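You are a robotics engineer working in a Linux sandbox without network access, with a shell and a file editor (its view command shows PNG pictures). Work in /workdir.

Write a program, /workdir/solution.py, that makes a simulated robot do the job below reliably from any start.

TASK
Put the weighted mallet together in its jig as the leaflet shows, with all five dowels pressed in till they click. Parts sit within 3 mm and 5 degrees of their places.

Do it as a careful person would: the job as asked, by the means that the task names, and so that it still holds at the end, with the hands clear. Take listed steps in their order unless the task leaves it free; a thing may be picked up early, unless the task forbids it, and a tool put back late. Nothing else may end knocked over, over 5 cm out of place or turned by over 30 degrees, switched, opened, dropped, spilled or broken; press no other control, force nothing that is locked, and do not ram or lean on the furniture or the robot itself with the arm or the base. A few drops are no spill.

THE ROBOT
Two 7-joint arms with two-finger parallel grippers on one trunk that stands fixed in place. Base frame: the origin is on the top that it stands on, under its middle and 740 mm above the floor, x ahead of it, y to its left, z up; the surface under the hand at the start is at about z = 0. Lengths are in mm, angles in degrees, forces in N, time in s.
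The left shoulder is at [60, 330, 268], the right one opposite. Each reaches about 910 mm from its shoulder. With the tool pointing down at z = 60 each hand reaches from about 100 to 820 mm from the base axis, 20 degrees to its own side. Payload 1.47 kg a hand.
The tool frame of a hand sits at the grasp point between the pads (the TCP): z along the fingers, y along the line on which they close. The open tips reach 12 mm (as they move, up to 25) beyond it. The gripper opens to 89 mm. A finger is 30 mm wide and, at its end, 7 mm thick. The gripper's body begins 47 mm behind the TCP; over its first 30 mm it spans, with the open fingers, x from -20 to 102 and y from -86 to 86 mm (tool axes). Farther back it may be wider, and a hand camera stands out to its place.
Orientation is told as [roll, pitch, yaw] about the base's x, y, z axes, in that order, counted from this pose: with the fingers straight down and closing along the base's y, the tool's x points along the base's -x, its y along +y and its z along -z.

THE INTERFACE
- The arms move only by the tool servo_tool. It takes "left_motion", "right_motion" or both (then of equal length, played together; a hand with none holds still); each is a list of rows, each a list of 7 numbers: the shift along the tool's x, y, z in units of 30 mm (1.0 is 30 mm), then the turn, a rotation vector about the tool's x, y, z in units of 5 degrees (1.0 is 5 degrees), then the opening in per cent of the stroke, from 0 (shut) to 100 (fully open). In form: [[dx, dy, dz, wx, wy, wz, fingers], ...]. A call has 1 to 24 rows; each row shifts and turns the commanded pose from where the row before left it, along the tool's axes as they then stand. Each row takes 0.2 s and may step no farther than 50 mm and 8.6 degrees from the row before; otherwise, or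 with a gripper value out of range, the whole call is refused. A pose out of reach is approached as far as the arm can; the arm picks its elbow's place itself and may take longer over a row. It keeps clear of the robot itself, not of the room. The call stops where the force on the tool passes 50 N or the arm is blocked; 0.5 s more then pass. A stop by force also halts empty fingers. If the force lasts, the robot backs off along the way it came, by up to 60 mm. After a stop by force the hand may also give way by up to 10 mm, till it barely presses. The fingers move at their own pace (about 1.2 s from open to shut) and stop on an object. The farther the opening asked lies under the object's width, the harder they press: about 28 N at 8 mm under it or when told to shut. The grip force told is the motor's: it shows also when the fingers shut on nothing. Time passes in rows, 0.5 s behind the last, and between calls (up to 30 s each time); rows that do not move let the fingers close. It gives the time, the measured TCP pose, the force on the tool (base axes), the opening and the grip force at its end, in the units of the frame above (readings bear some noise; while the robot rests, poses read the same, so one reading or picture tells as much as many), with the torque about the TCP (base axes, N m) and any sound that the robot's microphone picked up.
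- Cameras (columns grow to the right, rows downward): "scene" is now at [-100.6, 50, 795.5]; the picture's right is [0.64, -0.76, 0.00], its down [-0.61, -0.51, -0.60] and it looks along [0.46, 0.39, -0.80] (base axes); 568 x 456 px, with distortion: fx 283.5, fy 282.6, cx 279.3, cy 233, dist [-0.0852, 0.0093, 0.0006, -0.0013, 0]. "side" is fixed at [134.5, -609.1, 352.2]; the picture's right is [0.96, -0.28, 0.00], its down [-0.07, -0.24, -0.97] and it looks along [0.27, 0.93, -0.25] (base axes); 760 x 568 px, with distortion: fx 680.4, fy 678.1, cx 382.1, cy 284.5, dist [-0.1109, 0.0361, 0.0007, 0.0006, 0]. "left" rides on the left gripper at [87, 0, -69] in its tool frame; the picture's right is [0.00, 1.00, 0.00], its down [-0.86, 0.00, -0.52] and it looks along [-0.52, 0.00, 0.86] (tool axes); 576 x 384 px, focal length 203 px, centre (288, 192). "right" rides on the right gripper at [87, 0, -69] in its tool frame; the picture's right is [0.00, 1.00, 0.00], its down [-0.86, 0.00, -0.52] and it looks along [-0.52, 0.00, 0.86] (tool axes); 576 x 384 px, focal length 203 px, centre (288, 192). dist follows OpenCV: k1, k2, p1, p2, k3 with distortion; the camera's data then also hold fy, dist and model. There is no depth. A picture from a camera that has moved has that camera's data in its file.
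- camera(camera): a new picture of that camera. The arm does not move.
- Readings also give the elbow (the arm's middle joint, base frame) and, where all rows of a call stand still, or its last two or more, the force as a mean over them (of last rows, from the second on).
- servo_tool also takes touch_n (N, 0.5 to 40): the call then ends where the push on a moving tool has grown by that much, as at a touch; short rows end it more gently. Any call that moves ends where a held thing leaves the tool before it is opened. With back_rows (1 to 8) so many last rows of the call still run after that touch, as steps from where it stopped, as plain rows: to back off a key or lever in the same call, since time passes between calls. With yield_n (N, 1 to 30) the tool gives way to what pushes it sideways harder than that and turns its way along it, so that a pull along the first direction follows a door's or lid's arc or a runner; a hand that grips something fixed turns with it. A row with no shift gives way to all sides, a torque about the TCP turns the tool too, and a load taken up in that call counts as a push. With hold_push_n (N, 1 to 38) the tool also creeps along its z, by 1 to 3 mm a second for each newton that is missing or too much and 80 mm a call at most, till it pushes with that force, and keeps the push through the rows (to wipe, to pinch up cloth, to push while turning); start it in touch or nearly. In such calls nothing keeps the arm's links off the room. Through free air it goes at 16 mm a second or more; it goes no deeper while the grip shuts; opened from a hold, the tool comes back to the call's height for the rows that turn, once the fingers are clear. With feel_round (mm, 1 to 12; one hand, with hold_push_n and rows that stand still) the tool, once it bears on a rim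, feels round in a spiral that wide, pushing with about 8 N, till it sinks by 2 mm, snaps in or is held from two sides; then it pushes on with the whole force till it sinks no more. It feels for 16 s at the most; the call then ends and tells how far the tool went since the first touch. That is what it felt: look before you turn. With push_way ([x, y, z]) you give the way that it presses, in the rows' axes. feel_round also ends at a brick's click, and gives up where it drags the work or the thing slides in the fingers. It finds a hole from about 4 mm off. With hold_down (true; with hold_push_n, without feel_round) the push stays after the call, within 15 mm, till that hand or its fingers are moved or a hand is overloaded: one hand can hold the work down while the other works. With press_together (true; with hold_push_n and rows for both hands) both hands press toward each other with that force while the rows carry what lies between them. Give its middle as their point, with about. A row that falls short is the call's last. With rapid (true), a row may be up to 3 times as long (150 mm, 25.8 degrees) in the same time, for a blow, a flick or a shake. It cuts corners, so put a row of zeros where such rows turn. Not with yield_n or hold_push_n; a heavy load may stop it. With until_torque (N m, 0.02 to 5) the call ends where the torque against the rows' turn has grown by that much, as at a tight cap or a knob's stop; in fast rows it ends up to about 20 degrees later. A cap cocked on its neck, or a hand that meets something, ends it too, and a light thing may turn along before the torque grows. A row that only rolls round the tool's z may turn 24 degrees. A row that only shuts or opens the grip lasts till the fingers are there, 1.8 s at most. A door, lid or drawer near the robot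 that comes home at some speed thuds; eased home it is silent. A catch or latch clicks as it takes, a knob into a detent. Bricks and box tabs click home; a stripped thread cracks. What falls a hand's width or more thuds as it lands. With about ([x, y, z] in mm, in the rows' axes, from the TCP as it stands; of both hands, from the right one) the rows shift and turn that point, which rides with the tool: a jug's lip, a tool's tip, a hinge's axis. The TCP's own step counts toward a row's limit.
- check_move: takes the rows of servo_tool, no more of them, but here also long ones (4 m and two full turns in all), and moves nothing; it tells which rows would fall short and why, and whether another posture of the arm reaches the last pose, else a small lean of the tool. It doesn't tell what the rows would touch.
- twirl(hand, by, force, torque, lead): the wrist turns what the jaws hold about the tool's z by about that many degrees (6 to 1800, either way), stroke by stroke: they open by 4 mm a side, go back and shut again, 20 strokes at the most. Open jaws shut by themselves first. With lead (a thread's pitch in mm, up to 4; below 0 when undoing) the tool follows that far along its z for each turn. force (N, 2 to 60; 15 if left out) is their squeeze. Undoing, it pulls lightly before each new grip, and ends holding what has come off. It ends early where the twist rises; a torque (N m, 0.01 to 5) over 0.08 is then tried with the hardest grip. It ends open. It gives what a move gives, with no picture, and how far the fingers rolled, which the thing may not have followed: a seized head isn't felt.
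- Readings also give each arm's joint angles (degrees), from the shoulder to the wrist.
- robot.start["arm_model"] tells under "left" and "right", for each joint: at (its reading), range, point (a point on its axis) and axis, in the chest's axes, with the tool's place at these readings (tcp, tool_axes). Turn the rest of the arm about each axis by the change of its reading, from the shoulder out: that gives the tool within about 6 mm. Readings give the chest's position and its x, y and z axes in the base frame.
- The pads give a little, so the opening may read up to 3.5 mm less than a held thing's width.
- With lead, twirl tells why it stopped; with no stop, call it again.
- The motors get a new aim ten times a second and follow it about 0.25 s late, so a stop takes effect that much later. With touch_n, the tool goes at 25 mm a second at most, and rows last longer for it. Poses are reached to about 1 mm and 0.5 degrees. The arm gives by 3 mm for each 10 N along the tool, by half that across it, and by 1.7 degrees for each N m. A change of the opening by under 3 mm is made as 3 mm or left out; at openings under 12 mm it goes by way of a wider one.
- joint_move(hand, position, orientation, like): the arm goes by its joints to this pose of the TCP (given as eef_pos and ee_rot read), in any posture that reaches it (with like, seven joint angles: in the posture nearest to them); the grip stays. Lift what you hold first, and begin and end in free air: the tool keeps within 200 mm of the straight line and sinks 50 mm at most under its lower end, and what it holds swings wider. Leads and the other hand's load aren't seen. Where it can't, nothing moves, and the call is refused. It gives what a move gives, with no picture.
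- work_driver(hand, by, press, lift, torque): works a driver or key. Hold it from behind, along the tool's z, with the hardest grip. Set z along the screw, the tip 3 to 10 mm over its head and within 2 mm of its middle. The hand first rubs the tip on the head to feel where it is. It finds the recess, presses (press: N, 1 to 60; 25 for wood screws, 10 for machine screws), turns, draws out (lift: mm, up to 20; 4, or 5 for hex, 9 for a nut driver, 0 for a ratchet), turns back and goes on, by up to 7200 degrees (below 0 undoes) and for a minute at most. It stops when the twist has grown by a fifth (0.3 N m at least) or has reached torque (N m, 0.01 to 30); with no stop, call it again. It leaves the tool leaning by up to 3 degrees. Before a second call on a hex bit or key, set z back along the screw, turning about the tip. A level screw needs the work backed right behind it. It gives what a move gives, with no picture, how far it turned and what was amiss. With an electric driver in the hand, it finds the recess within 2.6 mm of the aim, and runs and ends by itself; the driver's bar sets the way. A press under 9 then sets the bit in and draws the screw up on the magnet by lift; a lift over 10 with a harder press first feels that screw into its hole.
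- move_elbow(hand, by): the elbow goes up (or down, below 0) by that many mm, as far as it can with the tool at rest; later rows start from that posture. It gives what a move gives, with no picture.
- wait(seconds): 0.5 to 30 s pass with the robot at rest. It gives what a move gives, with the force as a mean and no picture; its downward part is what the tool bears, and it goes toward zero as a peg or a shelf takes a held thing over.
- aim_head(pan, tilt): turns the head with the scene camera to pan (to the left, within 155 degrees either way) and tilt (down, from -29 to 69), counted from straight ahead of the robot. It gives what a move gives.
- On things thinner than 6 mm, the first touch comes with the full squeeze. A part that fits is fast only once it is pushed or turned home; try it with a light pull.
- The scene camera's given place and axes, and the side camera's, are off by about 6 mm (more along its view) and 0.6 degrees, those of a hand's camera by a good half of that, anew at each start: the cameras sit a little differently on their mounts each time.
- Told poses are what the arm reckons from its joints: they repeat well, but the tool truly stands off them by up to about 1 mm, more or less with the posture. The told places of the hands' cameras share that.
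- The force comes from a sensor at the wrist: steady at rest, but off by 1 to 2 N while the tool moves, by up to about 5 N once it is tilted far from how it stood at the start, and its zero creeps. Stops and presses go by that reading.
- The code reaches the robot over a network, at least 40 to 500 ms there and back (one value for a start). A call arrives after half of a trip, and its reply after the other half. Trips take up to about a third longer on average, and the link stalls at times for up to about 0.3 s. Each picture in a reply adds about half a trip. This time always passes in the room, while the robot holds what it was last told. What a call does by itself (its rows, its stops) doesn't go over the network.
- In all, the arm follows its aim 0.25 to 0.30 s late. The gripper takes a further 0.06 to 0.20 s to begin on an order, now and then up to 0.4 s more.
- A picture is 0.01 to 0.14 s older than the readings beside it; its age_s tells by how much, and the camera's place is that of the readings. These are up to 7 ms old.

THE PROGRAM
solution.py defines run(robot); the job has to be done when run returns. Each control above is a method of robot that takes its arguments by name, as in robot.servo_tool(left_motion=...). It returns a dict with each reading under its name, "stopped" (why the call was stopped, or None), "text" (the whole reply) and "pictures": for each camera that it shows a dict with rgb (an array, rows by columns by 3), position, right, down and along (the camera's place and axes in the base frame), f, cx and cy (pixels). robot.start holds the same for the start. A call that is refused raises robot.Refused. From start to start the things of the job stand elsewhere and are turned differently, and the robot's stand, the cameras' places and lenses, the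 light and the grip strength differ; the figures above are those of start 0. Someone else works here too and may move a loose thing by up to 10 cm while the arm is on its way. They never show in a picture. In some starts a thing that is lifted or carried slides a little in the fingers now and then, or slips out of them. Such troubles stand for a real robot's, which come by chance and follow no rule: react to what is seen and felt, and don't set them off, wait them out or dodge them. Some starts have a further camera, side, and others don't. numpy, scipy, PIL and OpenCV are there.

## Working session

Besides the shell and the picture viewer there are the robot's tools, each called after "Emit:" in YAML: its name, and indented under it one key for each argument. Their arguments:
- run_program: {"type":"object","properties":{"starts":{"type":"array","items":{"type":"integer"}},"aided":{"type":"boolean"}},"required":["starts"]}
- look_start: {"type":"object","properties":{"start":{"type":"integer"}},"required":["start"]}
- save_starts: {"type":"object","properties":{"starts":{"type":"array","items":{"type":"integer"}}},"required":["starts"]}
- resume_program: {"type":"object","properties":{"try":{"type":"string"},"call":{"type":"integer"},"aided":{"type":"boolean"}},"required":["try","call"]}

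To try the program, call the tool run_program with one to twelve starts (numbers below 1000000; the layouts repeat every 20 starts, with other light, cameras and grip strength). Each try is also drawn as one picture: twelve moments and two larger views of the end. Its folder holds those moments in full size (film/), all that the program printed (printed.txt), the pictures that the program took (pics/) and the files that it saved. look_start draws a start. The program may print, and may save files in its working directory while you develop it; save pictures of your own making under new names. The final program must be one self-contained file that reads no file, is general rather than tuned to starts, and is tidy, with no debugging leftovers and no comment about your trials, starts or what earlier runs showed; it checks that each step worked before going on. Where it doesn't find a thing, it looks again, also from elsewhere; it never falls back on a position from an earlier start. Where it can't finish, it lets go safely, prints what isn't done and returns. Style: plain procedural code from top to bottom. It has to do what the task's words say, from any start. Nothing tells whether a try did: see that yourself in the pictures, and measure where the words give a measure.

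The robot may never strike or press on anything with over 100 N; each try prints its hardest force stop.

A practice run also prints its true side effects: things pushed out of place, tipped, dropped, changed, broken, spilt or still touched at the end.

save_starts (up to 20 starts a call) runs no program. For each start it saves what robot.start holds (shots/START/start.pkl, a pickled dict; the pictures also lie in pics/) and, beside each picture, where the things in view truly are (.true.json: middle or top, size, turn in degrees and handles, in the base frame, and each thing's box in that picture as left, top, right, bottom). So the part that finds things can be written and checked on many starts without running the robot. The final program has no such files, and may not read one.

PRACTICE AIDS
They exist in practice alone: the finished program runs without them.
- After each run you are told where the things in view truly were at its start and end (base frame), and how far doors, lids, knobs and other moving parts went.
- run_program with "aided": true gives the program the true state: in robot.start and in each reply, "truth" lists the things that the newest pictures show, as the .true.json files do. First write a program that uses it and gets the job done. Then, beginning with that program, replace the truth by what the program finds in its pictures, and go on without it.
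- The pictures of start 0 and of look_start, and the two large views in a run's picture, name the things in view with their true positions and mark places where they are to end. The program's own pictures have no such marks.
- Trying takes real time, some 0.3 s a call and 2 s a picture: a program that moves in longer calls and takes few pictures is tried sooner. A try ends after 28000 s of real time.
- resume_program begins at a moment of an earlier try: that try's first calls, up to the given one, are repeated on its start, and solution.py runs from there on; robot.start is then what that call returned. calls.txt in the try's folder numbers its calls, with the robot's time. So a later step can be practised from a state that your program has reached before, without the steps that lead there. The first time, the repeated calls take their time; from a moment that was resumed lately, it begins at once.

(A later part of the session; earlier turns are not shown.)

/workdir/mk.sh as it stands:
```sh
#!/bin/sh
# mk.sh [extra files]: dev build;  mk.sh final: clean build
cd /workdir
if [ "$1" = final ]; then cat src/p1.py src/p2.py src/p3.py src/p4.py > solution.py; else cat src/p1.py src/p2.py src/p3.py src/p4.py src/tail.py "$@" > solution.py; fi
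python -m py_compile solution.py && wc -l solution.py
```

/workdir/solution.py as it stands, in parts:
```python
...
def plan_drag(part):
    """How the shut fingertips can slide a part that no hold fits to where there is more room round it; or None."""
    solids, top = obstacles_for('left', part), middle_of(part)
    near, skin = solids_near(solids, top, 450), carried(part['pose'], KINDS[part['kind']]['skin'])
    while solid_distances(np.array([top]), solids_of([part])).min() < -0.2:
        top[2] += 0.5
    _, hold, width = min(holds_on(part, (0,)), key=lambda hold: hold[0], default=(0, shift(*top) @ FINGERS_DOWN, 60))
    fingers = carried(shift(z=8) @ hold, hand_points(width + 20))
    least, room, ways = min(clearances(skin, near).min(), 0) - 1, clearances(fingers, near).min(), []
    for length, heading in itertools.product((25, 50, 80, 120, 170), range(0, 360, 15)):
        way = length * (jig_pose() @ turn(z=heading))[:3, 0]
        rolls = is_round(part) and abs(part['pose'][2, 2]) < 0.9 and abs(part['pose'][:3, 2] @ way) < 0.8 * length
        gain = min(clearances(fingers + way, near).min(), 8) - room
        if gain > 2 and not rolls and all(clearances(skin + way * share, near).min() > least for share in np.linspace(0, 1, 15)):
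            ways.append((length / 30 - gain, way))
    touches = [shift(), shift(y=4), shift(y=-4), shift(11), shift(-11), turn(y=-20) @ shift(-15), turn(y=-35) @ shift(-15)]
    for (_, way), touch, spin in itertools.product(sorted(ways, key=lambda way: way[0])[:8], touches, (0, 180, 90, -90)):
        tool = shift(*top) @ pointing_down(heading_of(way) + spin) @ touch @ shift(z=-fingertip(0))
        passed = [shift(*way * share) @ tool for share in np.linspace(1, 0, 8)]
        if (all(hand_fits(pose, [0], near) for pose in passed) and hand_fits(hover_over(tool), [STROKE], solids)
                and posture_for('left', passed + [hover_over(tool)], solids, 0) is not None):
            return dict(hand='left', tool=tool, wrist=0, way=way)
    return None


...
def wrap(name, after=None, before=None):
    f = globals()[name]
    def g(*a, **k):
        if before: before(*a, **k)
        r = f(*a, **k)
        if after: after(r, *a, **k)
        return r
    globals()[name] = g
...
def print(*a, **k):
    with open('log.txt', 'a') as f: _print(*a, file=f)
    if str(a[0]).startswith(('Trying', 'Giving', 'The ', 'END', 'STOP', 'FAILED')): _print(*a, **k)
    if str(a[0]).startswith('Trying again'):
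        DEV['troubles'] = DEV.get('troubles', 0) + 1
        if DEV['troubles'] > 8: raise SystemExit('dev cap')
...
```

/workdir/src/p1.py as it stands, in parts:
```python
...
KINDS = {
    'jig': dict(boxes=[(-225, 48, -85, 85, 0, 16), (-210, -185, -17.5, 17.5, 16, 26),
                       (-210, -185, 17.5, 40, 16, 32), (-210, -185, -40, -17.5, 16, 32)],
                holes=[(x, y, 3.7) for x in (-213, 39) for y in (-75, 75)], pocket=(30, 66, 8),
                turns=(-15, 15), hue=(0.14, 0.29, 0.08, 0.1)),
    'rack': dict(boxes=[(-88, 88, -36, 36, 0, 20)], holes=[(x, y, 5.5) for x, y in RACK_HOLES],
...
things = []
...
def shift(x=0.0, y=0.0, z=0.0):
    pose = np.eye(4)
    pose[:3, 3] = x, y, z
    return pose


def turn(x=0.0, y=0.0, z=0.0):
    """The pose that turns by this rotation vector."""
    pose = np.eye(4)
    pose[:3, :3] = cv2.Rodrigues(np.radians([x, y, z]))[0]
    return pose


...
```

```bash
cd /workdir && cp -r src bak/src_g && cat > src/x_drag2.py <<'EOF'

# ======== dev only: force the drag
_next_move = next_move
def next_move(part, site):
    if part['kind'] in ('block', 'weight', 'marked cheek') and not part.get('dragged'):
        r = {'block': (32, 37), 'weight': (14, 14), 'marked cheek': (62, 40)}[part['kind']]
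        if part['kind'] == 'marked cheek': r = (KINDS['marked cheek']['boxes'][0][3] + 3, KINDS['marked cheek']['boxes'][0][1] + 3)
        ghost = dict(kind='wall', pose=part['pose'] @ shift(0, 0, 0), boxes=[(-40, 40, r[0], r[0] + 13, 0, 12), (r[1], r[1] + 13, -40, 40, 0, 12)])
        things.append(ghost)
        try: plan = plan_drag(part)
        finally: things[:] = [t for t in things if t is not ghost]
        if plan: return plan
        part['dragged'] = True; print('The drag has no plan')
    return _next_move(part, site)
def after_drag(r, part, *a): part['dragged'] = True
wrap('drag', after_drag)
EOF
./mk.sh src/x_drag2.py && python - <<'EOF'
s=open('/workdir/solution.py').read()
old="touches = [shift(), shift(y=4), shift(y=-4), shift(11), shift(-11), turn(y=-20) @ shift(-15), turn(y=-35) @ shift(-15)]"
assert old in s
s=s.replace(old,"touches = {'marked cheek': [turn(y=-35) @ shift(-15)], 'block': [turn(y=-20) @ shift(-15)], 'weight': [shift()]}[part['kind']]")
open('/workdir/solution.py','w').write(s)
EOF
grep -n "touches = " solution.py; sed -n 1,120p src/p1.py
```

```text
1839 solution.py
1372:    touches = {'marked cheek': [turn(y=-35) @ shift(-15)], 'block': [turn(y=-20) @ shift(-15)], 'weight': [shift()]}[part['kind']]
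"""Puts the weighted mallet together in its jig.

The left hand assembles; the right hand only fetches what the left cannot reach. Parts are
found and measured by fitting their edges in the pictures of the hand cameras.
Poses are 4x4 matrices in the base frame, lengths are in mm and angles in degrees.
"""
import itertools
import math

import cv2
import numpy as np
from scipy import fft, ndimage
from scipy.sparse.csgraph import dijkstra
from scipy.spatial import ConvexHull
from scipy.spatial.transform import Rotation

# ---------------------------------------------------------------- The kit and the room

DOWEL_HOLES = [(-19.5, 41), (-19.5, -41), (0, 0), (19.5, 41), (19.5, -41)]
RACK_HOLES = [(-72, 22), (-36, -22), (0, 22), (36, -22), (72, 22)]
CHEEK = dict(boxes=[(-29, 29, -65, 65, 0, 18)], holes=[(x, y, 5.2) for x, y in DOWEL_HOLES], period=180)

# A thing's frame lies in its underside and is turned as the thing sits in the jig.
# boxes: x0, x1, y0, y1, z0, z1; holes: x, y, radius, in the top of the first box;
# pocket: half its width and length, and its floor; period: the turn that leaves the thing the same;
# turns: how a fixture may stand; hold: the x at which it is best held; eased: how much its edges are taken off;
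# hue: log(red / green) and log(green / blue) against the table's, and their spreads;
# vivid: how much more a find counts if it has this telling hue.
KINDS = {
    'jig': dict(boxes=[(-225, 48, -85, 85, 0, 16), (-210, -185, -17.5, 17.5, 16, 26),
                       (-210, -185, 17.5, 40, 16, 32), (-210, -185, -40, -17.5, 16, 32)],
                holes=[(x, y, 3.7) for x in (-213, 39) for y in (-75, 75)], pocket=(30, 66, 8),
                turns=(-15, 15), hue=(0.14, 0.29, 0.08, 0.1)),
    'rack': dict(boxes=[(-88, 88, -36, 36, 0, 20)], holes=[(x, y, 5.5) for x, y in RACK_HOLES],
                 turns=(-15, 15), hue=(0.18, 0.29, 0.08, 0.1)),
    'marked cheek': dict(CHEEK, hue=(0.25, 0.18, 0.1, 0.08)),
    'red cheek': dict(CHEEK, hue=(0.66, 0.2, 0.18, 0.12)),
    'handle': dict(boxes=[(-35.5, 35.5, -16, 16, 0, 22), (-224, -35.5, -16, 16, 0, 22)], holes=[(0, 0, 5.5)],
                   bevels=[0, 5], period=360, hold=-88, hue=(0.11, 0.27, 0.08, 0.1)),
    'block': dict(boxes=[(-29, 29, -24, 24, 0, 22)], holes=[(-19.5, 0, 5.5), (0, 0, 10.5), (19.5, 0, 5.5)],
                  eased=0.3, period=180, hue=(0.11, 0.28, 0.08, 0.1)),
    'weight': dict(boxes=[(-10, 10, -10, 10, 0, 21)], radius=10, chamfer=1.5, holes=[(0, 0, 8.7)],
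                   hue=(0.25, 1.0, 0.13, 0.29), vivid=1.4),
    'dowel': dict(boxes=[(-5, 5, -5, 5, 0, 54)], radius=5, chamfer=1.5, hue=(0.24, 0.36, 0.09, 0.11)),
    'leaflet': dict(boxes=[(-6, 150, -222, 222, 0, 336)]),
    'wall': dict(boxes=[(-1500, 1500, 0, 300, -100, 1500)]),
    'column': dict(boxes=[(-52, 52, -52, 52, 0, 200), (-64, 64, -64, 64, 0, 16)], radius=52),
    'trunk': dict(boxes=[(-45, 45, -45, 45, 0, 900)], radius=45),
    'link': dict(radius=95),
}
LEAFLET_LEAN = 36
FIXTURES = ['jig', 'rack']
LOOSE_PARTS = ['marked cheek', 'red cheek', 'handle', 'block', 'block', 'weight', 'weight']

# The leaflet's steps: the part, its x and y in the jig, and the heights of its underside
# when seated, where it first meets the work, and where the fingers let it go.
STEPS = ([('marked cheek', 0, 0, 8, 16, 12)]
         + [('dowel', x, y, 12, 26, 17) for x, y in DOWEL_HOLES]
         + [('handle', 0, 0, 26, 66, 26)]
         + [('block', 0, y, 26, 66, 26) for y in (41, -41)]
         + [('weight', 0, y, 26, 48, 40) for y in (41, -41)]
         + [('red cheek', 0, 0, 48, 66, 48)])

SHOULDERS = {'left': np.array([60.0, 330.0, 268.0]), 'right': np.array([60.0, -330.0, 268.0])}
OTHER = {'left': 'right', 'right': 'left'}
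STROKE = 88.7
CARRY_HEIGHT = 82
CLUTTER_HEIGHT = 45
TRAVEL_ROOM = (25, 12, 45)
SURE = 0.3
CERTAIN = 0.45
PLAIN = 0.6

robot_state = {}
things = []
chance = np.random.default_rng(0)


class Trouble(Exception):
    """Something did not go as it should; the step can be tried again."""


class Refusal(Trouble):
    """A move cannot be made; nothing has gone wrong by it."""


# ---------------------------------------------------------------- Geometry

def shift(x=0.0, y=0.0, z=0.0):
    pose = np.eye(4)
    pose[:3, 3] = x, y, z
    return pose


def turn(x=0.0, y=0.0, z=0.0):
    """The pose that turns by this rotation vector."""
    pose = np.eye(4)
    pose[:3, :3] = cv2.Rodrigues(np.radians([x, y, z]))[0]
    return pose


def inverse(pose):
    back = np.eye(4)
    back[:3, :3] = pose[:3, :3].T
    back[:3, 3] = -pose[:3, 3] @ pose[:3, :3]
    return back


def carried(pose, points):
    return np.asarray(points, float) @ pose[:3, :3].T + pose[:3, 3]


def unit(vectors):
    return vectors / (np.linalg.norm(vectors, axis=-1, keepdims=True) + 1e-12)


def angle_between(a, b):
    return math.degrees(math.acos(np.clip(unit(np.asarray(a, float)) @ unit(np.asarray(b, float)), -1, 1)))
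```

Emit:
run_program:
  starts: [610,613]
  aided: true

```text
start 610: the program ran to its end; ended at 1120 s after 730 calls; force stops 0; side effects: ml weight1 is still touched; picture: runs/031_start610/film.png
truly, at the start (base frame, mm): marked cheek middle [179.0, 460.0, 9.0], turned 136.0 degrees; mallet handle middle [337.0, 290.0, 11.0], turned -96.0 degrees; red cheek middle [422.0, 415.0, 9.0], turned 172.0 degrees; core block middle [177.0, 19.0, 11.0], turned -156.0 degrees; brass weight middle [255.0, -14.0, 11.0], turned -154.0 degrees; core block middle [399.0, -130.0, 11.0], turned -163.0 degrees; brass weight middle [334.0, 52.0, 11.0], turned 176.0 degrees; dowel middle [308.0, 12.0, 31.0], turned -90.0 degrees; dowel middle [344.0, -32.0, 31.0], turned -90.0 degrees; dowel middle [380.0, 12.0, 31.0], turned -90.0 degrees; dowel middle [416.0, -32.0, 31.0], turned -90.0 degrees; dowel middle [452.0, 12.0, 31.0], turned -90.0 degrees; leaflet middle [658.0, 231.0, 133.0], turned -86.0 degrees; vice screw middle [376.0, -251.0, 18.0], turned -89.0 degrees; vice screw middle [376.0, -321.0, 18.0], turned -91.0 degrees
truly, at the end (base frame, mm): marked cheek middle [466.0, 149.0, 17.0], turned -90.0 degrees; mallet handle middle [371.0, 149.0, 37.0], turned -90.0 degrees; red cheek middle [422.0, 415.0, 9.0], turned 172.0 degrees; core block middle [465.0, 190.0, 37.0], turned -90.0 degrees; brass weight middle [466.0, 191.0, 37.0], turned -151.0 degrees; core block middle [466.0, 108.0, 37.0], turned -90.0 degrees; brass weight middle [465.0, 109.0, 94.0], turned 104.0 degrees; dowel middle [446.0, 190.0, 39.0], turned -81.0 degrees; dowel middle [446.0, 108.0, 38.0], turned -81.0 degrees; dowel middle [466.0, 149.0, 38.0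], turned -81.0 degrees; dowel middle [485.0, 190.0, 39.0], turned -90.0 degrees; dowel middle [485.0, 108.0, 38.0], turned -84.0 degrees; leaflet middle [658.0, 231.0, 133.0], turned -86.0 degrees; vice screw middle [376.0, -386.0, 18.0], turned -88.0 degrees; vice screw middle [376.0, -321.0, 18.0], turned -91.0 degrees; vice screw middle [376.0, -251.0, 18.0], turned -89.0 degrees
Trying again, as the marked cheek slipped out of the fingers.
The drag has no plan
Trying again, as the block slipped out of the fingers.
The drag has no plan
Trying again, as the weight slipped out of the fingers.
Trying again, as the part has slid too far in the fingers.
Trying again, as the weight slipped out of the fingers.
Trying again, as the hand was stopped on its way up.
Trying again, as the weight slipped out of the fingers.
Trying again, as the part has slid too far in the fingers.
Trying again, as the part has slid too far in the fingers.
STOP dev cap
END [1120s] real 530 looks 127

start 613: the program ran to its end; ended at 846 s after 560 calls; force stops 0; side effects: none; picture: runs/031_start613/film.png
truly, at the start (base frame, mm): marked cheek middle [248.0, 364.0, 9.0], turned -82.0 degrees; mallet handle middle [306.0, 241.0, 11.0], turned -89.0 degrees; red cheek middle [463.0, 385.0, 9.0], turned -163.0 degrees; core block middle [132.0, -4.0, 11.0], turned -144.0 degrees; brass weight middle [512.0, -186.0, 11.0], turned 65.0 degrees; core block middle [417.0, -209.0, 11.0], turned 116.0 degrees; brass weight middle [166.0, -256.0, 11.0], turned 8.0 degrees; dowel middle [258.0, -38.0, 31.0], turned -90.0 degrees; dowel middle [294.0, -82.0, 31.0], turned -90.0 degrees; dowel middle [330.0, -38.0, 31.0], turned -90.0 degrees; dowel middle [366.0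, -82.0, 31.0], turned -90.0 degrees; dowel middle [402.0, -38.0, 31.0], turned -90.0 degrees; leaflet middle [615.0, 81.0, 133.0], turned -90.0 degrees; vice screw middle [326.0, -301.0, 18.0], turned -89.0 degrees; vice screw middle [326.0, -371.0, 18.0], turned -91.0 degrees
truly, at the end (base frame, mm): marked cheek middle [415.0, 100.0, 17.0], turned 90.0 degrees; mallet handle middle [321.0, 100.0, 37.0], turned -90.0 degrees; red cheek middle [415.0, 100.0, 57.0], turned -90.0 degrees; core block middle [415.0, 141.0, 37.0], turned -91.0 degrees; brass weight middle [415.0, 59.0, 37.0], turned 63.0 degrees; core block middle [415.0, 59.0, 37.0], turned -90.0 degrees; brass weight middle [415.0, 142.0, 37.0], turned -31.0 degrees; dowel middle [395.0, 141.0, 38.0], turned -79.0 degrees; dowel middle [395.0, 59.0, 39.0], turned -89.0 degrees; dowel middle [415.0, 100.0, 39.0], turned -84.0 degrees; dowel middle [434.0, 141.0, 39.0], turned -90.0 degrees; dowel middle [434.0, 59.0, 38.0], turned -84.0 degrees; leaflet middle [615.0, 81.0, 133.0], turned -90.0 degrees; vice screw middle [326.0, -436.0, 18.0], turned -88.0 degrees; vice screw middle [326.0, -371.0, 18.0], turned -91.0 degrees; vice screw middle [326.0, -301.0, 18.0], turned -89.0 degrees
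The drag has no plan
The drag has no plan
The drag has no plan
The mallet is put together.
END [846s] real 407 looks 78
```

```bash
cd /workdir && cat pq.sh; grep -n "" runs/031_start610/log.txt | sed -n '/STEP (.weight/,$p' | cut -c1-200 | head -150
```

```text
#!/bin/sh
# very compact log
grep -E '^(STEP|Trying|FAILED|Giving|END|The |  DROP|  seek found|  pick|    REFUSED)' runs/$1/log.txt | sed 's/Trying again, as/ T:/; s/ yaw [-0-9.]*//; s/ dyaw [-0-9.]*//; s/\.0\b//g' | cut -c1-${2:-150}
266:STEP ('weight', 0, 41) [731s] real 355
267:    jm left [366.0, 28.0, 118.0] like [45.0, 2.0, -0.0, 135.0, 0.0, 43.0, 30.0] got [33.0, 2.0, 12.0, 135.0, -0.0, 43.0, 30.0] 
268:    look 78 line_up_over [738s]
269:  confirm True [1.0, 0.96] weight [254.8, -14.1, 10.5] yaw -0.0 tilt 0.0 | err [-0.2, -0.1, -0.5] ttilt 0
270:  pick DRAG way [-13.0, -22.0, 0.0] head -120 weight [254.8, -14.1, 10.5] yaw -0.0 tilt 0.0 | err [-0.2, -0.1, -0.5] ttilt 0
271:    servo [255.4, -13.9, 45.5] aim [255.2, -13.5, 41.5] F [-0.1, 0.3, -0.2] gap 0.0  stopped in row 13 (left hand): the force on the tool changed by as muc
272:  seek weight [242.3, -35.8, 10.5] yaw -0.0 tilt 0.0 | err [-12.7, -21.8, -0.5] ttilt 0 [752s]
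273:    jm left [243.0, -36.0, 126.0] like [60.0, -3.0, 3.0, 138.0, 0.0, 44.0, 38.0] got [54.0, -3.0, 10.0, 138.0, 1.0, 44.0, 38.0] 
274:    look 79 look_at [758s]
275:    look 80 look_at [762s]
276:    look 81 look_at [765s]
277:  anyhow 150 0.95 (3 views) weight [243.9, -34.5, 10.5] yaw 0.0 tilt 0.0 | err [-0.1, -0.5, -0.5] ttilt 0
278:  anyhow 150 0.00 (3 views) weight [333.8, 52.2, 10.5] yaw 0.0 tilt 0.0 | err [-0.2, 0.2, -0.5] ttilt 0
279:    jm left [244.0, -35.0, 126.0] like [63.0, -3.0, 0.0, 139.0, 0.0, 44.0, 133.0] got [53.0, -3.0, 10.0, 139.0, 1.0, 44.0, 133.0] 
280:    look 82 look_at [773s]
281:    jm left [244.0, -35.0, 126.0] like [63.0, -3.0, 0.0, 139.0, 0.0, 44.0, 63.0] got [54.0, -3.0, 10.0, 139.0, 1.0, 44.0, 63.0] 
282:    look 83 look_at [777s]
283:    jm left [244.0, -35.0, 126.0] like [63.0, -3.0, 0.0, 139.0, 0.0, 44.0, -7.0] got [54.0, -3.0, 9.0, 139.0, 0.0, 44.0, -7.0] 
284:    look 84 look_at [780s]
285:  anyhow 24 0.87 (3 views) weight [243.9, -34.3, 10.5] yaw 0.0 tilt 0.0 | err [-0.1, -0.3, -0.5] ttilt 0
286:  seek found weight [243.9, -34.3, 10.5] yaw 0.0 tilt 0.0 | err [-0.1, -0.3, -0.5] ttilt 0
287:    jm left [244.0, -34.0, 99.0] like [63.0, 0.0, 0.0, 140.0, 0.0, 40.0, 63.0] got [52.0, 0.0, 11.0, 140.0, -0.0, 39.0, 63.0] 
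288:    look 85 line_up_over [786s]
289:  confirm True [0.72, 0.68, 0.0] weight [243.9, -34.7, 10.5] yaw 0.0 tilt 0.0 | err [-0.1, -0.7, -0.5] ttilt 0
290:  pick left final head 0 tilt 0 w 20+12 tcp [0.0, 0.0, 34.1]
291:    jm left [464.0, 191.0, 116.0] like [19.0, 2.0, 0.0, 135.0, 0.0, 43.0, 19.0] got [28.0, 2.0, -9.0, 135.0, 1.0, 44.0, 19.0] 
292:    look 86 aim_at [798s]
293:  grip 0.62 d [-0.2, 0.1, 1.2] rot [0.0, 0.1, 0.0] reg [-1.5, 1.3, 0.0] weight [462.4, 191.4, 91.5] yaw -0.0 tilt 0.2 | err [-1.6, 1.4, -0.5] ttilt 0
294:    look 87 aim_at [803s]
295:  grip 0.61 d [0.2, 0.1, -0.3] rot [-0.0, 0.2, 0.0] reg [-1.4, 1.3, -0.3] weight [464.8, 191.9, 65.4] yaw 0.0 tilt 0.5 | err [-1.2, 0.9, 0.4] ttilt 0
296:    look 88 aim_at [806s]
297:  grip 0.65 d [0.1, 0.0, 0.0] rot [-0.0, 0.3, 0.0] reg [-1.5, 1.1, -0.1] weight [464.8, 191.9, 66.3] yaw 0.5 tilt 0.3 | err [-1.2, 0.9, 0.3] ttilt 0
298:    look 89 aim_at [808s]
299:  grip 0.63 d [0.0, -0.0, -0.1] rot [-0.0, 0.2, -0.0] reg [-1.3, 1.0, -0.1] weight [464.3, 190.6, 65.1] yaw 0.0 tilt 0.5 | err [-1.7, 0.6, 0.1] ttilt 0
300:  lowered True height 13.5 (release 14, entry 22)
301:    look 90 inspect [819s]
302:  inspect 2.8 [0.78, 0.8, 0.79, 0.14, 0.13, 0.16, 0.07] off [-0.6, -0.1, 2.8] weight [463.8, 191.1, 39.3] yaw 0.1 tilt 0.0 | err [-2.2, 0.1, 2.3] ttilt 0
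303:    jm left [464.0, 191.0, 106.0] like [19.0, 3.0, 0.0, 136.0, 0.0, 42.0, 109.0] got [28.0, 3.0, -9.0, 136.0, 0.0, 42.0, 109.0] 
304:    servo [464.2, 190.9, 72.4] aim [463.8, 191.1, 65.4] F [-0.1, 0.4, 0.2] gap 0.0  stopped in row 19 (left hand): the force on the tool changed by as muc
305:  pushed to 10 N: tcp z 72.4 clicks 5
306:  pressed 10: felt 1.0
307:    look 91 inspect [840s]
308:  inspect 0.2 [1.15, 1.15, 0.71, 0.12, 0.28, 0.26, 0.24] off [0.1, 0.2, 0.2] weight [464.5, 191.4, 36.7] yaw 0.1 tilt 0.1 | err [-1.5, 0.4, -0.3] ttilt 0
309:STEP ('weight', 0, -41) [840s] real 406
310:    look 92 line_up_over [849s]
311:  confirm True [0.7, 0.66] weight [333.5, 53.2, 10.5] yaw -0.0 tilt 0.0 | err [-0.5, 1.2, -0.5] ttilt 0
312:  pick DRAG way [-120.0, 0.0, 0.0] head 180 weight [333.5, 53.2, 10.5] yaw -0.0 tilt 0.0 | err [-0.5, 1.2, -0.5] ttilt 0
313:    servo [333.7, 52.5, 45.5] aim [333.3, 52.4, 40.8] F [0.1, 0.3, 0.1] gap 0.0  stopped in row 12 (left hand): the force on the tool changed by as muc
314:  seek weight [213.5, 53.2, 10.5] yaw -0.0 tilt 0.0 | err [-120.5, 1.2, -0.5] ttilt 0 [864s]
315:    look 93 look_at [873s]
316:    look 94 look_at [876s]
317:    look 95 look_at [880s]
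318:  anyhow 150 0.95 (3 views) weight [215.7, 51.7, 10.5] yaw 0.0 tilt 0.0 | err [0.7, -0.3, -0.5] ttilt 0
319:  anyhow 150 -0.00 (3 views) weight [217.6, 35.7, 44.4] yaw -2.2 tilt 16.8 | err [2.6, -16.3, 33.4] ttilt 0
320:    look 96 look_at [888s]
321:    look 97 look_at [892s]
322:    look 98 look_at [895s]
323:  anyhow 24 0.88 (3 views) weight [215.5, 51.7, 10.5] yaw 0.0 tilt 0.0 | err [0.5, -0.3, -0.5] ttilt 0
324:  seek found weight [215.5, 51.7, 10.5] yaw 0.0 tilt 0.0 | err [0.5, -0.3, -0.5] ttilt 0
325:    look 99 line_up_over [902s]
326:  confirm True [0.7, 0.66] weight [215.1, 52.1, 10.5] yaw 0.0 tilt 0.0 | err [0.1, 0.1, -0.5] ttilt 0
327:  pick left final head 0 tilt 0 w 20+12 tcp [0.0, 0.0, 34.1]
328:Trying again, as the weight slipped out of the fingers.
329:  seek weight [215.5, 52.7, 93.4] yaw 0.1 tilt 0.3 | err [0.5, 0.7, 82.4] ttilt 0 [914s]
330:    look 100 look_at [917s]
331:    look 101 look_at [921s]
332:    look 102 look_at [924s]
333:  anyhow 150 0.61 (3 views) weight [199.5, 22.6, 10.0] yaw 125.9 tilt 90.0 | err [-0.5, -0.4, -0.0] ttilt 90
334:    look 103 look_at [932s]
335:    look 104 look_at [936s]
336:    look 105 look_at [940s]
337:  anyhow 24 0.64 (3 views) weight [199.5, 22.5, 10.0] yaw 128.3 tilt 90.0 | err [-0.5, -0.5, -0.0] ttilt 90
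338:  seek found weight [199.5, 22.5, 10.0] yaw 128.3 tilt 90.0 | err [-0.5, -0.5, -0.0] ttilt 90
339:    look 106 line_up_over [948s]
340:  confirm True [0.87, 0.22] weight [199.2, 22.7, 10.0] yaw 128.4 tilt 90.0 | err [-0.8, -0.3, -0.0] ttilt 90
341:  pick left spare [355.0, 96.0, 16.0] head -52 tilt 45 w 20+11 tcp [-23.3, 0.0, 3.4]
342:    servo [338.9, 79.6, 44.7] aim [338.3, 79.5, 43.6] F [-0.6, 1.2, -0.4] gap 20.0  stopped in row 12 (left hand): the force on the tool changed by as muc
343:    look 107 line_up_over [978s]
344:  confirm True [0.57, 0.0] weight [354.0, 97.4, 26.5] yaw 45.0 tilt 0.0 | err [-1.0, 1.4, -0.5] ttilt 0
345:  pick left final head 0 tilt 0 w 20+12 tcp [0.0, 0.0, 34.1]
346:    look 108 aim_at [991s]
347:  grip 0.65 d [-0.2, 0.1, -0.1] rot [0.0, -0.0, -0.0] reg [-1.1, 1.0, -0.0] weight [462.6, 109.0, 92.6] yaw 45.1 tilt 0.1 | err [-2.4, 1.0, -0.4] ttilt 0
348:    look 109 aim_at [995s]
349:  grip 0.58 d [0.2, 0.1, -0.2] rot [-0.0, 0.3, -0.0] reg [-1.4, 1.0, -0.2] weight [464.5, 108.4, 65.3] yaw 45.1 tilt 0.4 | err [-1.5, 0.4, -0.7] ttilt 0
350:Trying again, as the part has slid too far in the fingers.
351:    jm left [355.0, 96.0, 116.0] like [38.0, -7.0, 0.0, 145.0, 0.0, 42.0, 38.0] got [32.0, -8.0, 6.0, 146.0, 1.0, 42.0, 38.0] 
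352:Trying again, as the weight slipped out of the fingers.
353:    servo [355.3, 95.8, 90.7] aim [355.7, 95.5, 106.5] F [-0.1, 0.4, -0.7] gap 0.0  stopped in row 3 (left hand): the held thing left the tool
354:Trying again, as the hand was stopped on its way up.
355:  seek weight [355.7, 95.4, 38.1] yaw 45.1 tilt 0.3 | err [-110.3, -12.6, -27.9] ttilt 0 [1005s]
356:    look 110 look_at [1008s]
357:    look 111 look_at [1012s]
358:    look 112 look_at [1015s]
359:  anyhow 150 0.82 (3 views) weight [356.5, 93.3, 26.5] yaw 0.0 tilt 0.0 | err [0.5, 0.3, -0.5] ttilt 0
360:  anyhow 150 0.04 (3 views) weight [461.5, 177.1, 58.5] yaw 0.0 tilt 0.0 | err [-4.5, -13.9, 21.5] ttilt 0
361:    look 113 look_at [1024s]
362:    look 114 look_at [1027s]
363:    look 115 look_at [1031s]
364:  anyhow 24 0.82 (3 views) weight [356.4, 93.3, 26.5] yaw 0.0 tilt 0.0 | err [0.4, 0.3, -0.5] ttilt 0
365:  seek found weight [356.4, 93.3, 26.5] yaw 0.0 tilt 0.0 | err [0.4, 0.3, -0.5] ttilt 0
366:    look 116 line_up_over [1037s]
367:  confirm True [0.67, 0.0, 0.0] weight [355.1, 94.3, 26.5] yaw 0.0 tilt 0.0 | err [-0.9, 1.3, -0.5] ttilt 0
368:  pick left final head 0 tilt 0 w 20+12 tcp [0.0, 0.0, 34.1]
369:Trying again, as the weight slipped out of the fingers.
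370:  seek weight [355.7, 93.7, 93.1] yaw 0.5 tilt 0.4 | err [-0.3, 0.7, 66.1] ttilt 0 [1048s]
371:    look 117 look_at [1051s]
372:    look 118 look_at [1054s]
373:    look 119 look_at [1058s]
374:  anyhow 150 0.78 (3 views) weight [368.7, 48.7, 10.5] yaw 0.0 tilt 0.0 | err [-0.3, -0.3, -0.5] ttilt 180
375:  anyhow 150 0.05 (3 views) weight [461.4, 177.1, 58.5] yaw 0.0 tilt 0.0 | err [-4.6, -13.9, 21.5] ttilt 0
376:    jm left [363.0, 71.0, 139.0] like [40.0, -6.0, 0.0, 140.0, 0.0, 47.0, 40.0] got [33.0, -6.0, 8.0, 140.0, 2.0, 47.0, 39.0] 
377:    jm left [369.0, 49.0, 126.0] like [42.0, -1.0, 0.0, 137.0, 0.0, 45.0, 112.0] got [30.0, -1.0, 12.0, 137.0, 1.0, 45.0, 112.0] 
378:    look 120 look_at [1067s]
379:    jm left [369.0, 49.0, 126.0] like [42.0, -1.0, 0.0, 137.0, 0.0, 45.0, 42.0] got [30.0, -1.0, 12.0, 136.0, 0.0, 45.0, 42.0] 
380:    look 121 look_at [1070s]
381:    jm left [369.0, 49.0, 126.0] like [42.0, -1.0, 0.0, 137.0, 0.0, 45.0, -28.0] got [31.0, -1.0, 12.0, 136.0, 0.0, 45.0, -28.0] 
382:    look 122 look_at [1073s]
383:  anyhow 24 0.72 (3 views) weight [368.9, 49.3, 10.5] yaw 0.0 tilt 0.0 | err [-0.1, 0.3, -0.5] ttilt 180
384:  seek found weight [368.9, 49.3, 10.5] yaw 0.0 tilt 0.0 | err [-0.1, 0.3, -0.5] ttilt 180
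385:    look 123 line_up_over [1078s]
386:  confirm True [0.77, 0.72] weight [367.6, 50.0, 10.5] yaw 0.0 tilt 0.0 | err [-1.4, 1.0, -0.5] ttilt 180
387:  pick left final head -90 tilt 0 w 20+11 tcp [0.0, -5.3, 34.1]
388:    look 124 aim_at [1090s]
389:  grip 0.58 d [0.3, 0.1, 1.2] rot [0.0, -6.0, -0.0] reg [-1.3, 1.1, -0.1] weight [463.6, 108.8, 91.3] yaw 90.1 tilt 6.2 | err [-2.4, 0.8, -0.7] ttilt 180
390:    look 125 aim_at [1094s]
391:  grip 0.55 d [0.3, -0.0, -0.4] rot [0.0, -0.2, 0.0] reg [-1.2, 1.0, 0.0] weight [465.2, 108.5, 66.5] yaw 90.1 tilt 0.2 | err [-1.8, 0.5, -0.5] ttilt 173
392:Trying again, as the part has slid too far in the fingers.
393:    servo [356.9, 96.0, 51.7] aim [356.9, 96.0, 48.3] F [-0.4, 0.5, -0.4] gap 20.0  stopped in row 12 (left hand): the force on the tool changed by as muc
394:    look 126 line_up_over [1109s]
395:  confirm True [0.61, 0.0] weight [354.2, 96.7, 26.5] yaw 90.0 tilt 0.0 | err [-1.8, 0.7, -0.5] ttilt 180
396:  pick left final head 0 tilt 0 w 20+12 tcp [0.0, 0.0, 34.1]
397:    look 127 aim_at [1120s]
398:  grip 0.66 d [-0.3, 0.0, -0.5] rot [-0.0, 0.1, -0.0] reg [-0.8, 0.8, 0.1] weight [463.7, 109.4, 93.2] yaw 90.1 tilt 0.2 | err [-1.3, 0.4, -0.8] ttilt 180
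399:Trying again, as the part has slid too far in the fingers.
400:STOP dev cap
401:END [1120s] real 530 looks 127
```

```bash
cd /workdir && grep -n -A12 "DRAG" runs/031_start61?/log.txt | cut -c1-210 | grep -v "look\|jm " | head -70
```

```text
runs/031_start610/log.txt:41:  pick DRAG way [-18.0, -18.0, 0.0] head -45 marked cheek [178.7, 460.3, 9.0] yaw 46.5 tilt 0.0 | err [-0.3, 0.3, 0.0] dyaw 0.5 ttilt 0
runs/031_start610/log.txt-42-    servo [180.2, 459.1, 45.8] aim [180.2, 458.9, 42.4] F [0.3, -0.3, 0.0] gap 0.0  stopped in row 12 (left hand): the force on the tool changed by as muc
runs/031_start610/log.txt-43-  seek marked cheek [161.0, 442.6, 9.0] yaw 46.5 tilt 0.0 | err [-18.0, -17.4, 0.0] dyaw 0.5 ttilt 0 [79s]
runs/031_start610/log.txt-46-  anyhow 150 0.74 (2 views) marked cheek [179.3, 467.0, 9.0] yaw 68.5 tilt 0.0 | err [-0.7, -0.0, 0.0] dyaw -0.5 ttilt 0
runs/031_start610/log.txt-47-  anyhow 150 0.39 (2 views) marked cheek [161.5, 474.0, 9.0] yaw 68.6 tilt 0.0 | err [-18.5, 7.0, 0.0] dyaw -0.4 ttilt 0
runs/031_start610/log.txt-48-  anyhow 24 0.74 (2 views) marked cheek [179.3, 467.0, 9.0] yaw 68.5 tilt 0.0 | err [-0.7, -0.0, 0.0] dyaw -0.5 ttilt 0
runs/031_start610/log.txt-49-  anyhow 24 0.39 (2 views) marked cheek [197.0, 460.0, 9.0] yaw 68.5 tilt 0.0 | err [17.0, -7.0, 0.0] dyaw -0.5 ttilt 0
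runs/031_start610/log.txt-50-  seek found marked cheek [179.3, 467.0, 9.0] yaw 68.5 tilt 0.0 | err [-0.7, -0.0, 0.0] dyaw -0.5 ttilt 0
runs/031_start610/log.txt-52-  confirm True [0.66, 0.62, 0.27] marked cheek [179.4, 467.0, 9.0] yaw 68.6 tilt 0.0 | err [-0.6, 0.0, 0.0] dyaw -0.4 ttilt 0
runs/031_start610/log.txt:53:  pick DRAG way [-13.0, -22.0, 0.0] head -30 marked cheek [179.4, 467.0, 9.0] yaw 68.6 tilt 0.0 | err [-0.6, 0.0, 0.0] dyaw -0.4 ttilt 0
runs/031_start610/log.txt-54-    servo [181.0, 466.1, 46.4] aim [180.9, 466.0, 42.3] F [0.4, -0.3, 0.4] gap 0.0  stopped in row 12 (left hand): the force on the tool changed by as muc
runs/031_start610/log.txt-55-  seek marked cheek [166.9, 445.4, 9.0] yaw 68.6 tilt 0.0 | err [-13.1, -21.6, 0.0] dyaw -0.4 ttilt 0 [119s]
runs/031_start610/log.txt-58-  anyhow 150 0.72 (2 views) marked cheek [168.5, 446.3, 9.0] yaw 69.6 tilt 0.0 | err [-0.5, 0.3, 0.0] dyaw -0.4 ttilt 0
runs/031_start610/log.txt-59-  anyhow 150 0.31 (2 views) marked cheek [186.3, 439.7, 9.0] yaw 69.6 tilt 0.0 | err [17.3, -6.3, 0.0] dyaw -0.4 ttilt 0
runs/031_start610/log.txt-62-  anyhow 24 0.72 (2 views) marked cheek [168.7, 446.1, 9.0] yaw 69.7 tilt 0.0 | err [-0.3, 0.1, 0.0] dyaw -0.3 ttilt 0
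runs/031_start610/log.txt-63-  anyhow 24 0.27 (2 views) marked cheek [186.5, 439.7, 9.0] yaw 69.6 tilt 0.0 | err [17.5, -6.3, 0.0] dyaw -0.4 ttilt 0
runs/031_start610/log.txt-64-  seek found marked cheek [168.7, 446.1, 9.0] yaw 69.7 tilt 0.0 | err [-0.3, 0.1, 0.0] dyaw -0.3 ttilt 0
--
runs/031_start610/log.txt:270:  pick DRAG way [-13.0, -22.0, 0.0] head -120 weight [254.8, -14.1, 10.5] yaw -0.0 tilt 0.0 | err [-0.2, -0.1, -0.5] ttilt 0
runs/031_start610/log.txt-271-    servo [255.4, -13.9, 45.5] aim [255.2, -13.5, 41.5] F [-0.1, 0.3, -0.2] gap 0.0  stopped in row 13 (left hand): the force on the tool changed by as muc
runs/031_start610/log.txt-272-  seek weight [242.3, -35.8, 10.5] yaw -0.0 tilt 0.0 | err [-12.7, -21.8, -0.5] ttilt 0 [752s]
runs/031_start610/log.txt-277-  anyhow 150 0.95 (3 views) weight [243.9, -34.5, 10.5] yaw 0.0 tilt 0.0 | err [-0.1, -0.5, -0.5] ttilt 0
runs/031_start610/log.txt-278-  anyhow 150 0.00 (3 views) weight [333.8, 52.2, 10.5] yaw 0.0 tilt 0.0 | err [-0.2, 0.2, -0.5] ttilt 0
--
runs/031_start610/log.txt:312:  pick DRAG way [-120.0, 0.0, 0.0] head 180 weight [333.5, 53.2, 10.5] yaw -0.0 tilt 0.0 | err [-0.5, 1.2, -0.5] ttilt 0
runs/031_start610/log.txt-313-    servo [333.7, 52.5, 45.5] aim [333.3, 52.4, 40.8] F [0.1, 0.3, 0.1] gap 0.0  stopped in row 12 (left hand): the force on the tool changed by as muc
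runs/031_start610/log.txt-314-  seek weight [213.5, 53.2, 10.5] yaw -0.0 tilt 0.0 | err [-120.5, 1.2, -0.5] ttilt 0 [864s]
runs/031_start610/log.txt-318-  anyhow 150 0.95 (3 views) weight [215.7, 51.7, 10.5] yaw 0.0 tilt 0.0 | err [0.7, -0.3, -0.5] ttilt 0
runs/031_start610/log.txt-319-  anyhow 150 -0.00 (3 views) weight [217.6, 35.7, 44.4] yaw -2.2 tilt 16.8 | err [2.6, -16.3, 33.4] ttilt 0
runs/031_start610/log.txt-323-  anyhow 24 0.88 (3 views) weight [215.5, 51.7, 10.5] yaw 0.0 tilt 0.0 | err [0.5, -0.3, -0.5] ttilt 0
runs/031_start610/log.txt-324-  seek found weight [215.5, 51.7, 10.5] yaw 0.0 tilt 0.0 | err [0.5, -0.3, -0.5] ttilt 0
--
runs/031_start613/log.txt:39:  pick DRAG way [-25.0, 0.0, 0.0] head -0 marked cheek [249.1, 364.2, 9.0] yaw 7.3 tilt 0.0 | err [1.1, 0.2, 0.0] dyaw -0.7 ttilt 0
runs/031_start613/log.txt-40-    servo [251.4, 363.9, 46.5] aim [250.8, 363.6, 43.1] F [-0.4, 0.0, 0.4] gap 0.0  stopped in row 13 (left hand): the force on the tool changed by as muc
runs/031_start613/log.txt-41-  seek marked cheek [224.1, 364.4, 9.0] yaw 7.3 tilt 0.0 | err [-23.9, 0.4, 0.0] dyaw -0.7 ttilt 0 [83s]
runs/031_start613/log.txt-45-  anyhow 150 0.76 (3 views) marked cheek [227.0, 362.7, 9.0] yaw 5.4 tilt 0.0 | err [1.0, -0.3, 0.0] dyaw -0.6 ttilt 0
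runs/031_start613/log.txt-46-  anyhow 150 0.35 (3 views) marked cheek [224.3, 391.6, 9.0] yaw 5.4 tilt 0.0 | err [-1.7, 28.6, 0.0] dyaw -0.6 ttilt 0
runs/031_start613/log.txt-50-  anyhow 24 0.70 (3 views) marked cheek [227.1, 363.3, 9.0] yaw 5.3 tilt 0.0 | err [1.1, 0.3, 0.0] dyaw -0.7 ttilt 0
runs/031_start613/log.txt-51-  anyhow 24 0.37 (3 views) marked cheek [229.0, 342.4, 9.0] yaw 5.4 tilt 0.0 | err [3.0, -20.6, 0.0] dyaw -0.6 ttilt 0
--
runs/031_start613/log.txt:250:  pick DRAG way [-13.0, -22.0, 0.0] head -120 weight [512.1, -186.3, 10.5] yaw -0.4 tilt 0.0 | err [0.1, -0.3, -0.5] ttilt 0
runs/031_start613/log.txt-251-    servo [513.7, -186.1, 46.0] aim [513.3, -186.0, 41.3] F [-0.5, 0.6, 1.2] gap 0.0  stopped in row 12 (left hand): the force on the tool changed by as muc
runs/031_start613/log.txt-252-  seek weight [499.5, -207.8, 10.5] yaw -0.4 tilt 0.0 | err [-12.5, -21.8, -0.5] ttilt 0 [722s]
runs/031_start613/log.txt-256-  anyhow 150 0.89 (3 views) weight [503.6, -205.5, 10.5] yaw 0.0 tilt 0.0 | err [1.6, -0.5, -0.5] ttilt 0
runs/031_start613/log.txt-260-  anyhow 24 0.91 (3 views) weight [503.7, -205.4, 10.5] yaw 0.0 tilt 0.0 | err [1.7, -0.4, -0.5] ttilt 0
runs/031_start613/log.txt-261-  seek found weight [503.7, -205.4, 10.5] yaw 0.0 tilt 0.0 | err [1.7, -0.4, -0.5] ttilt 0
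```

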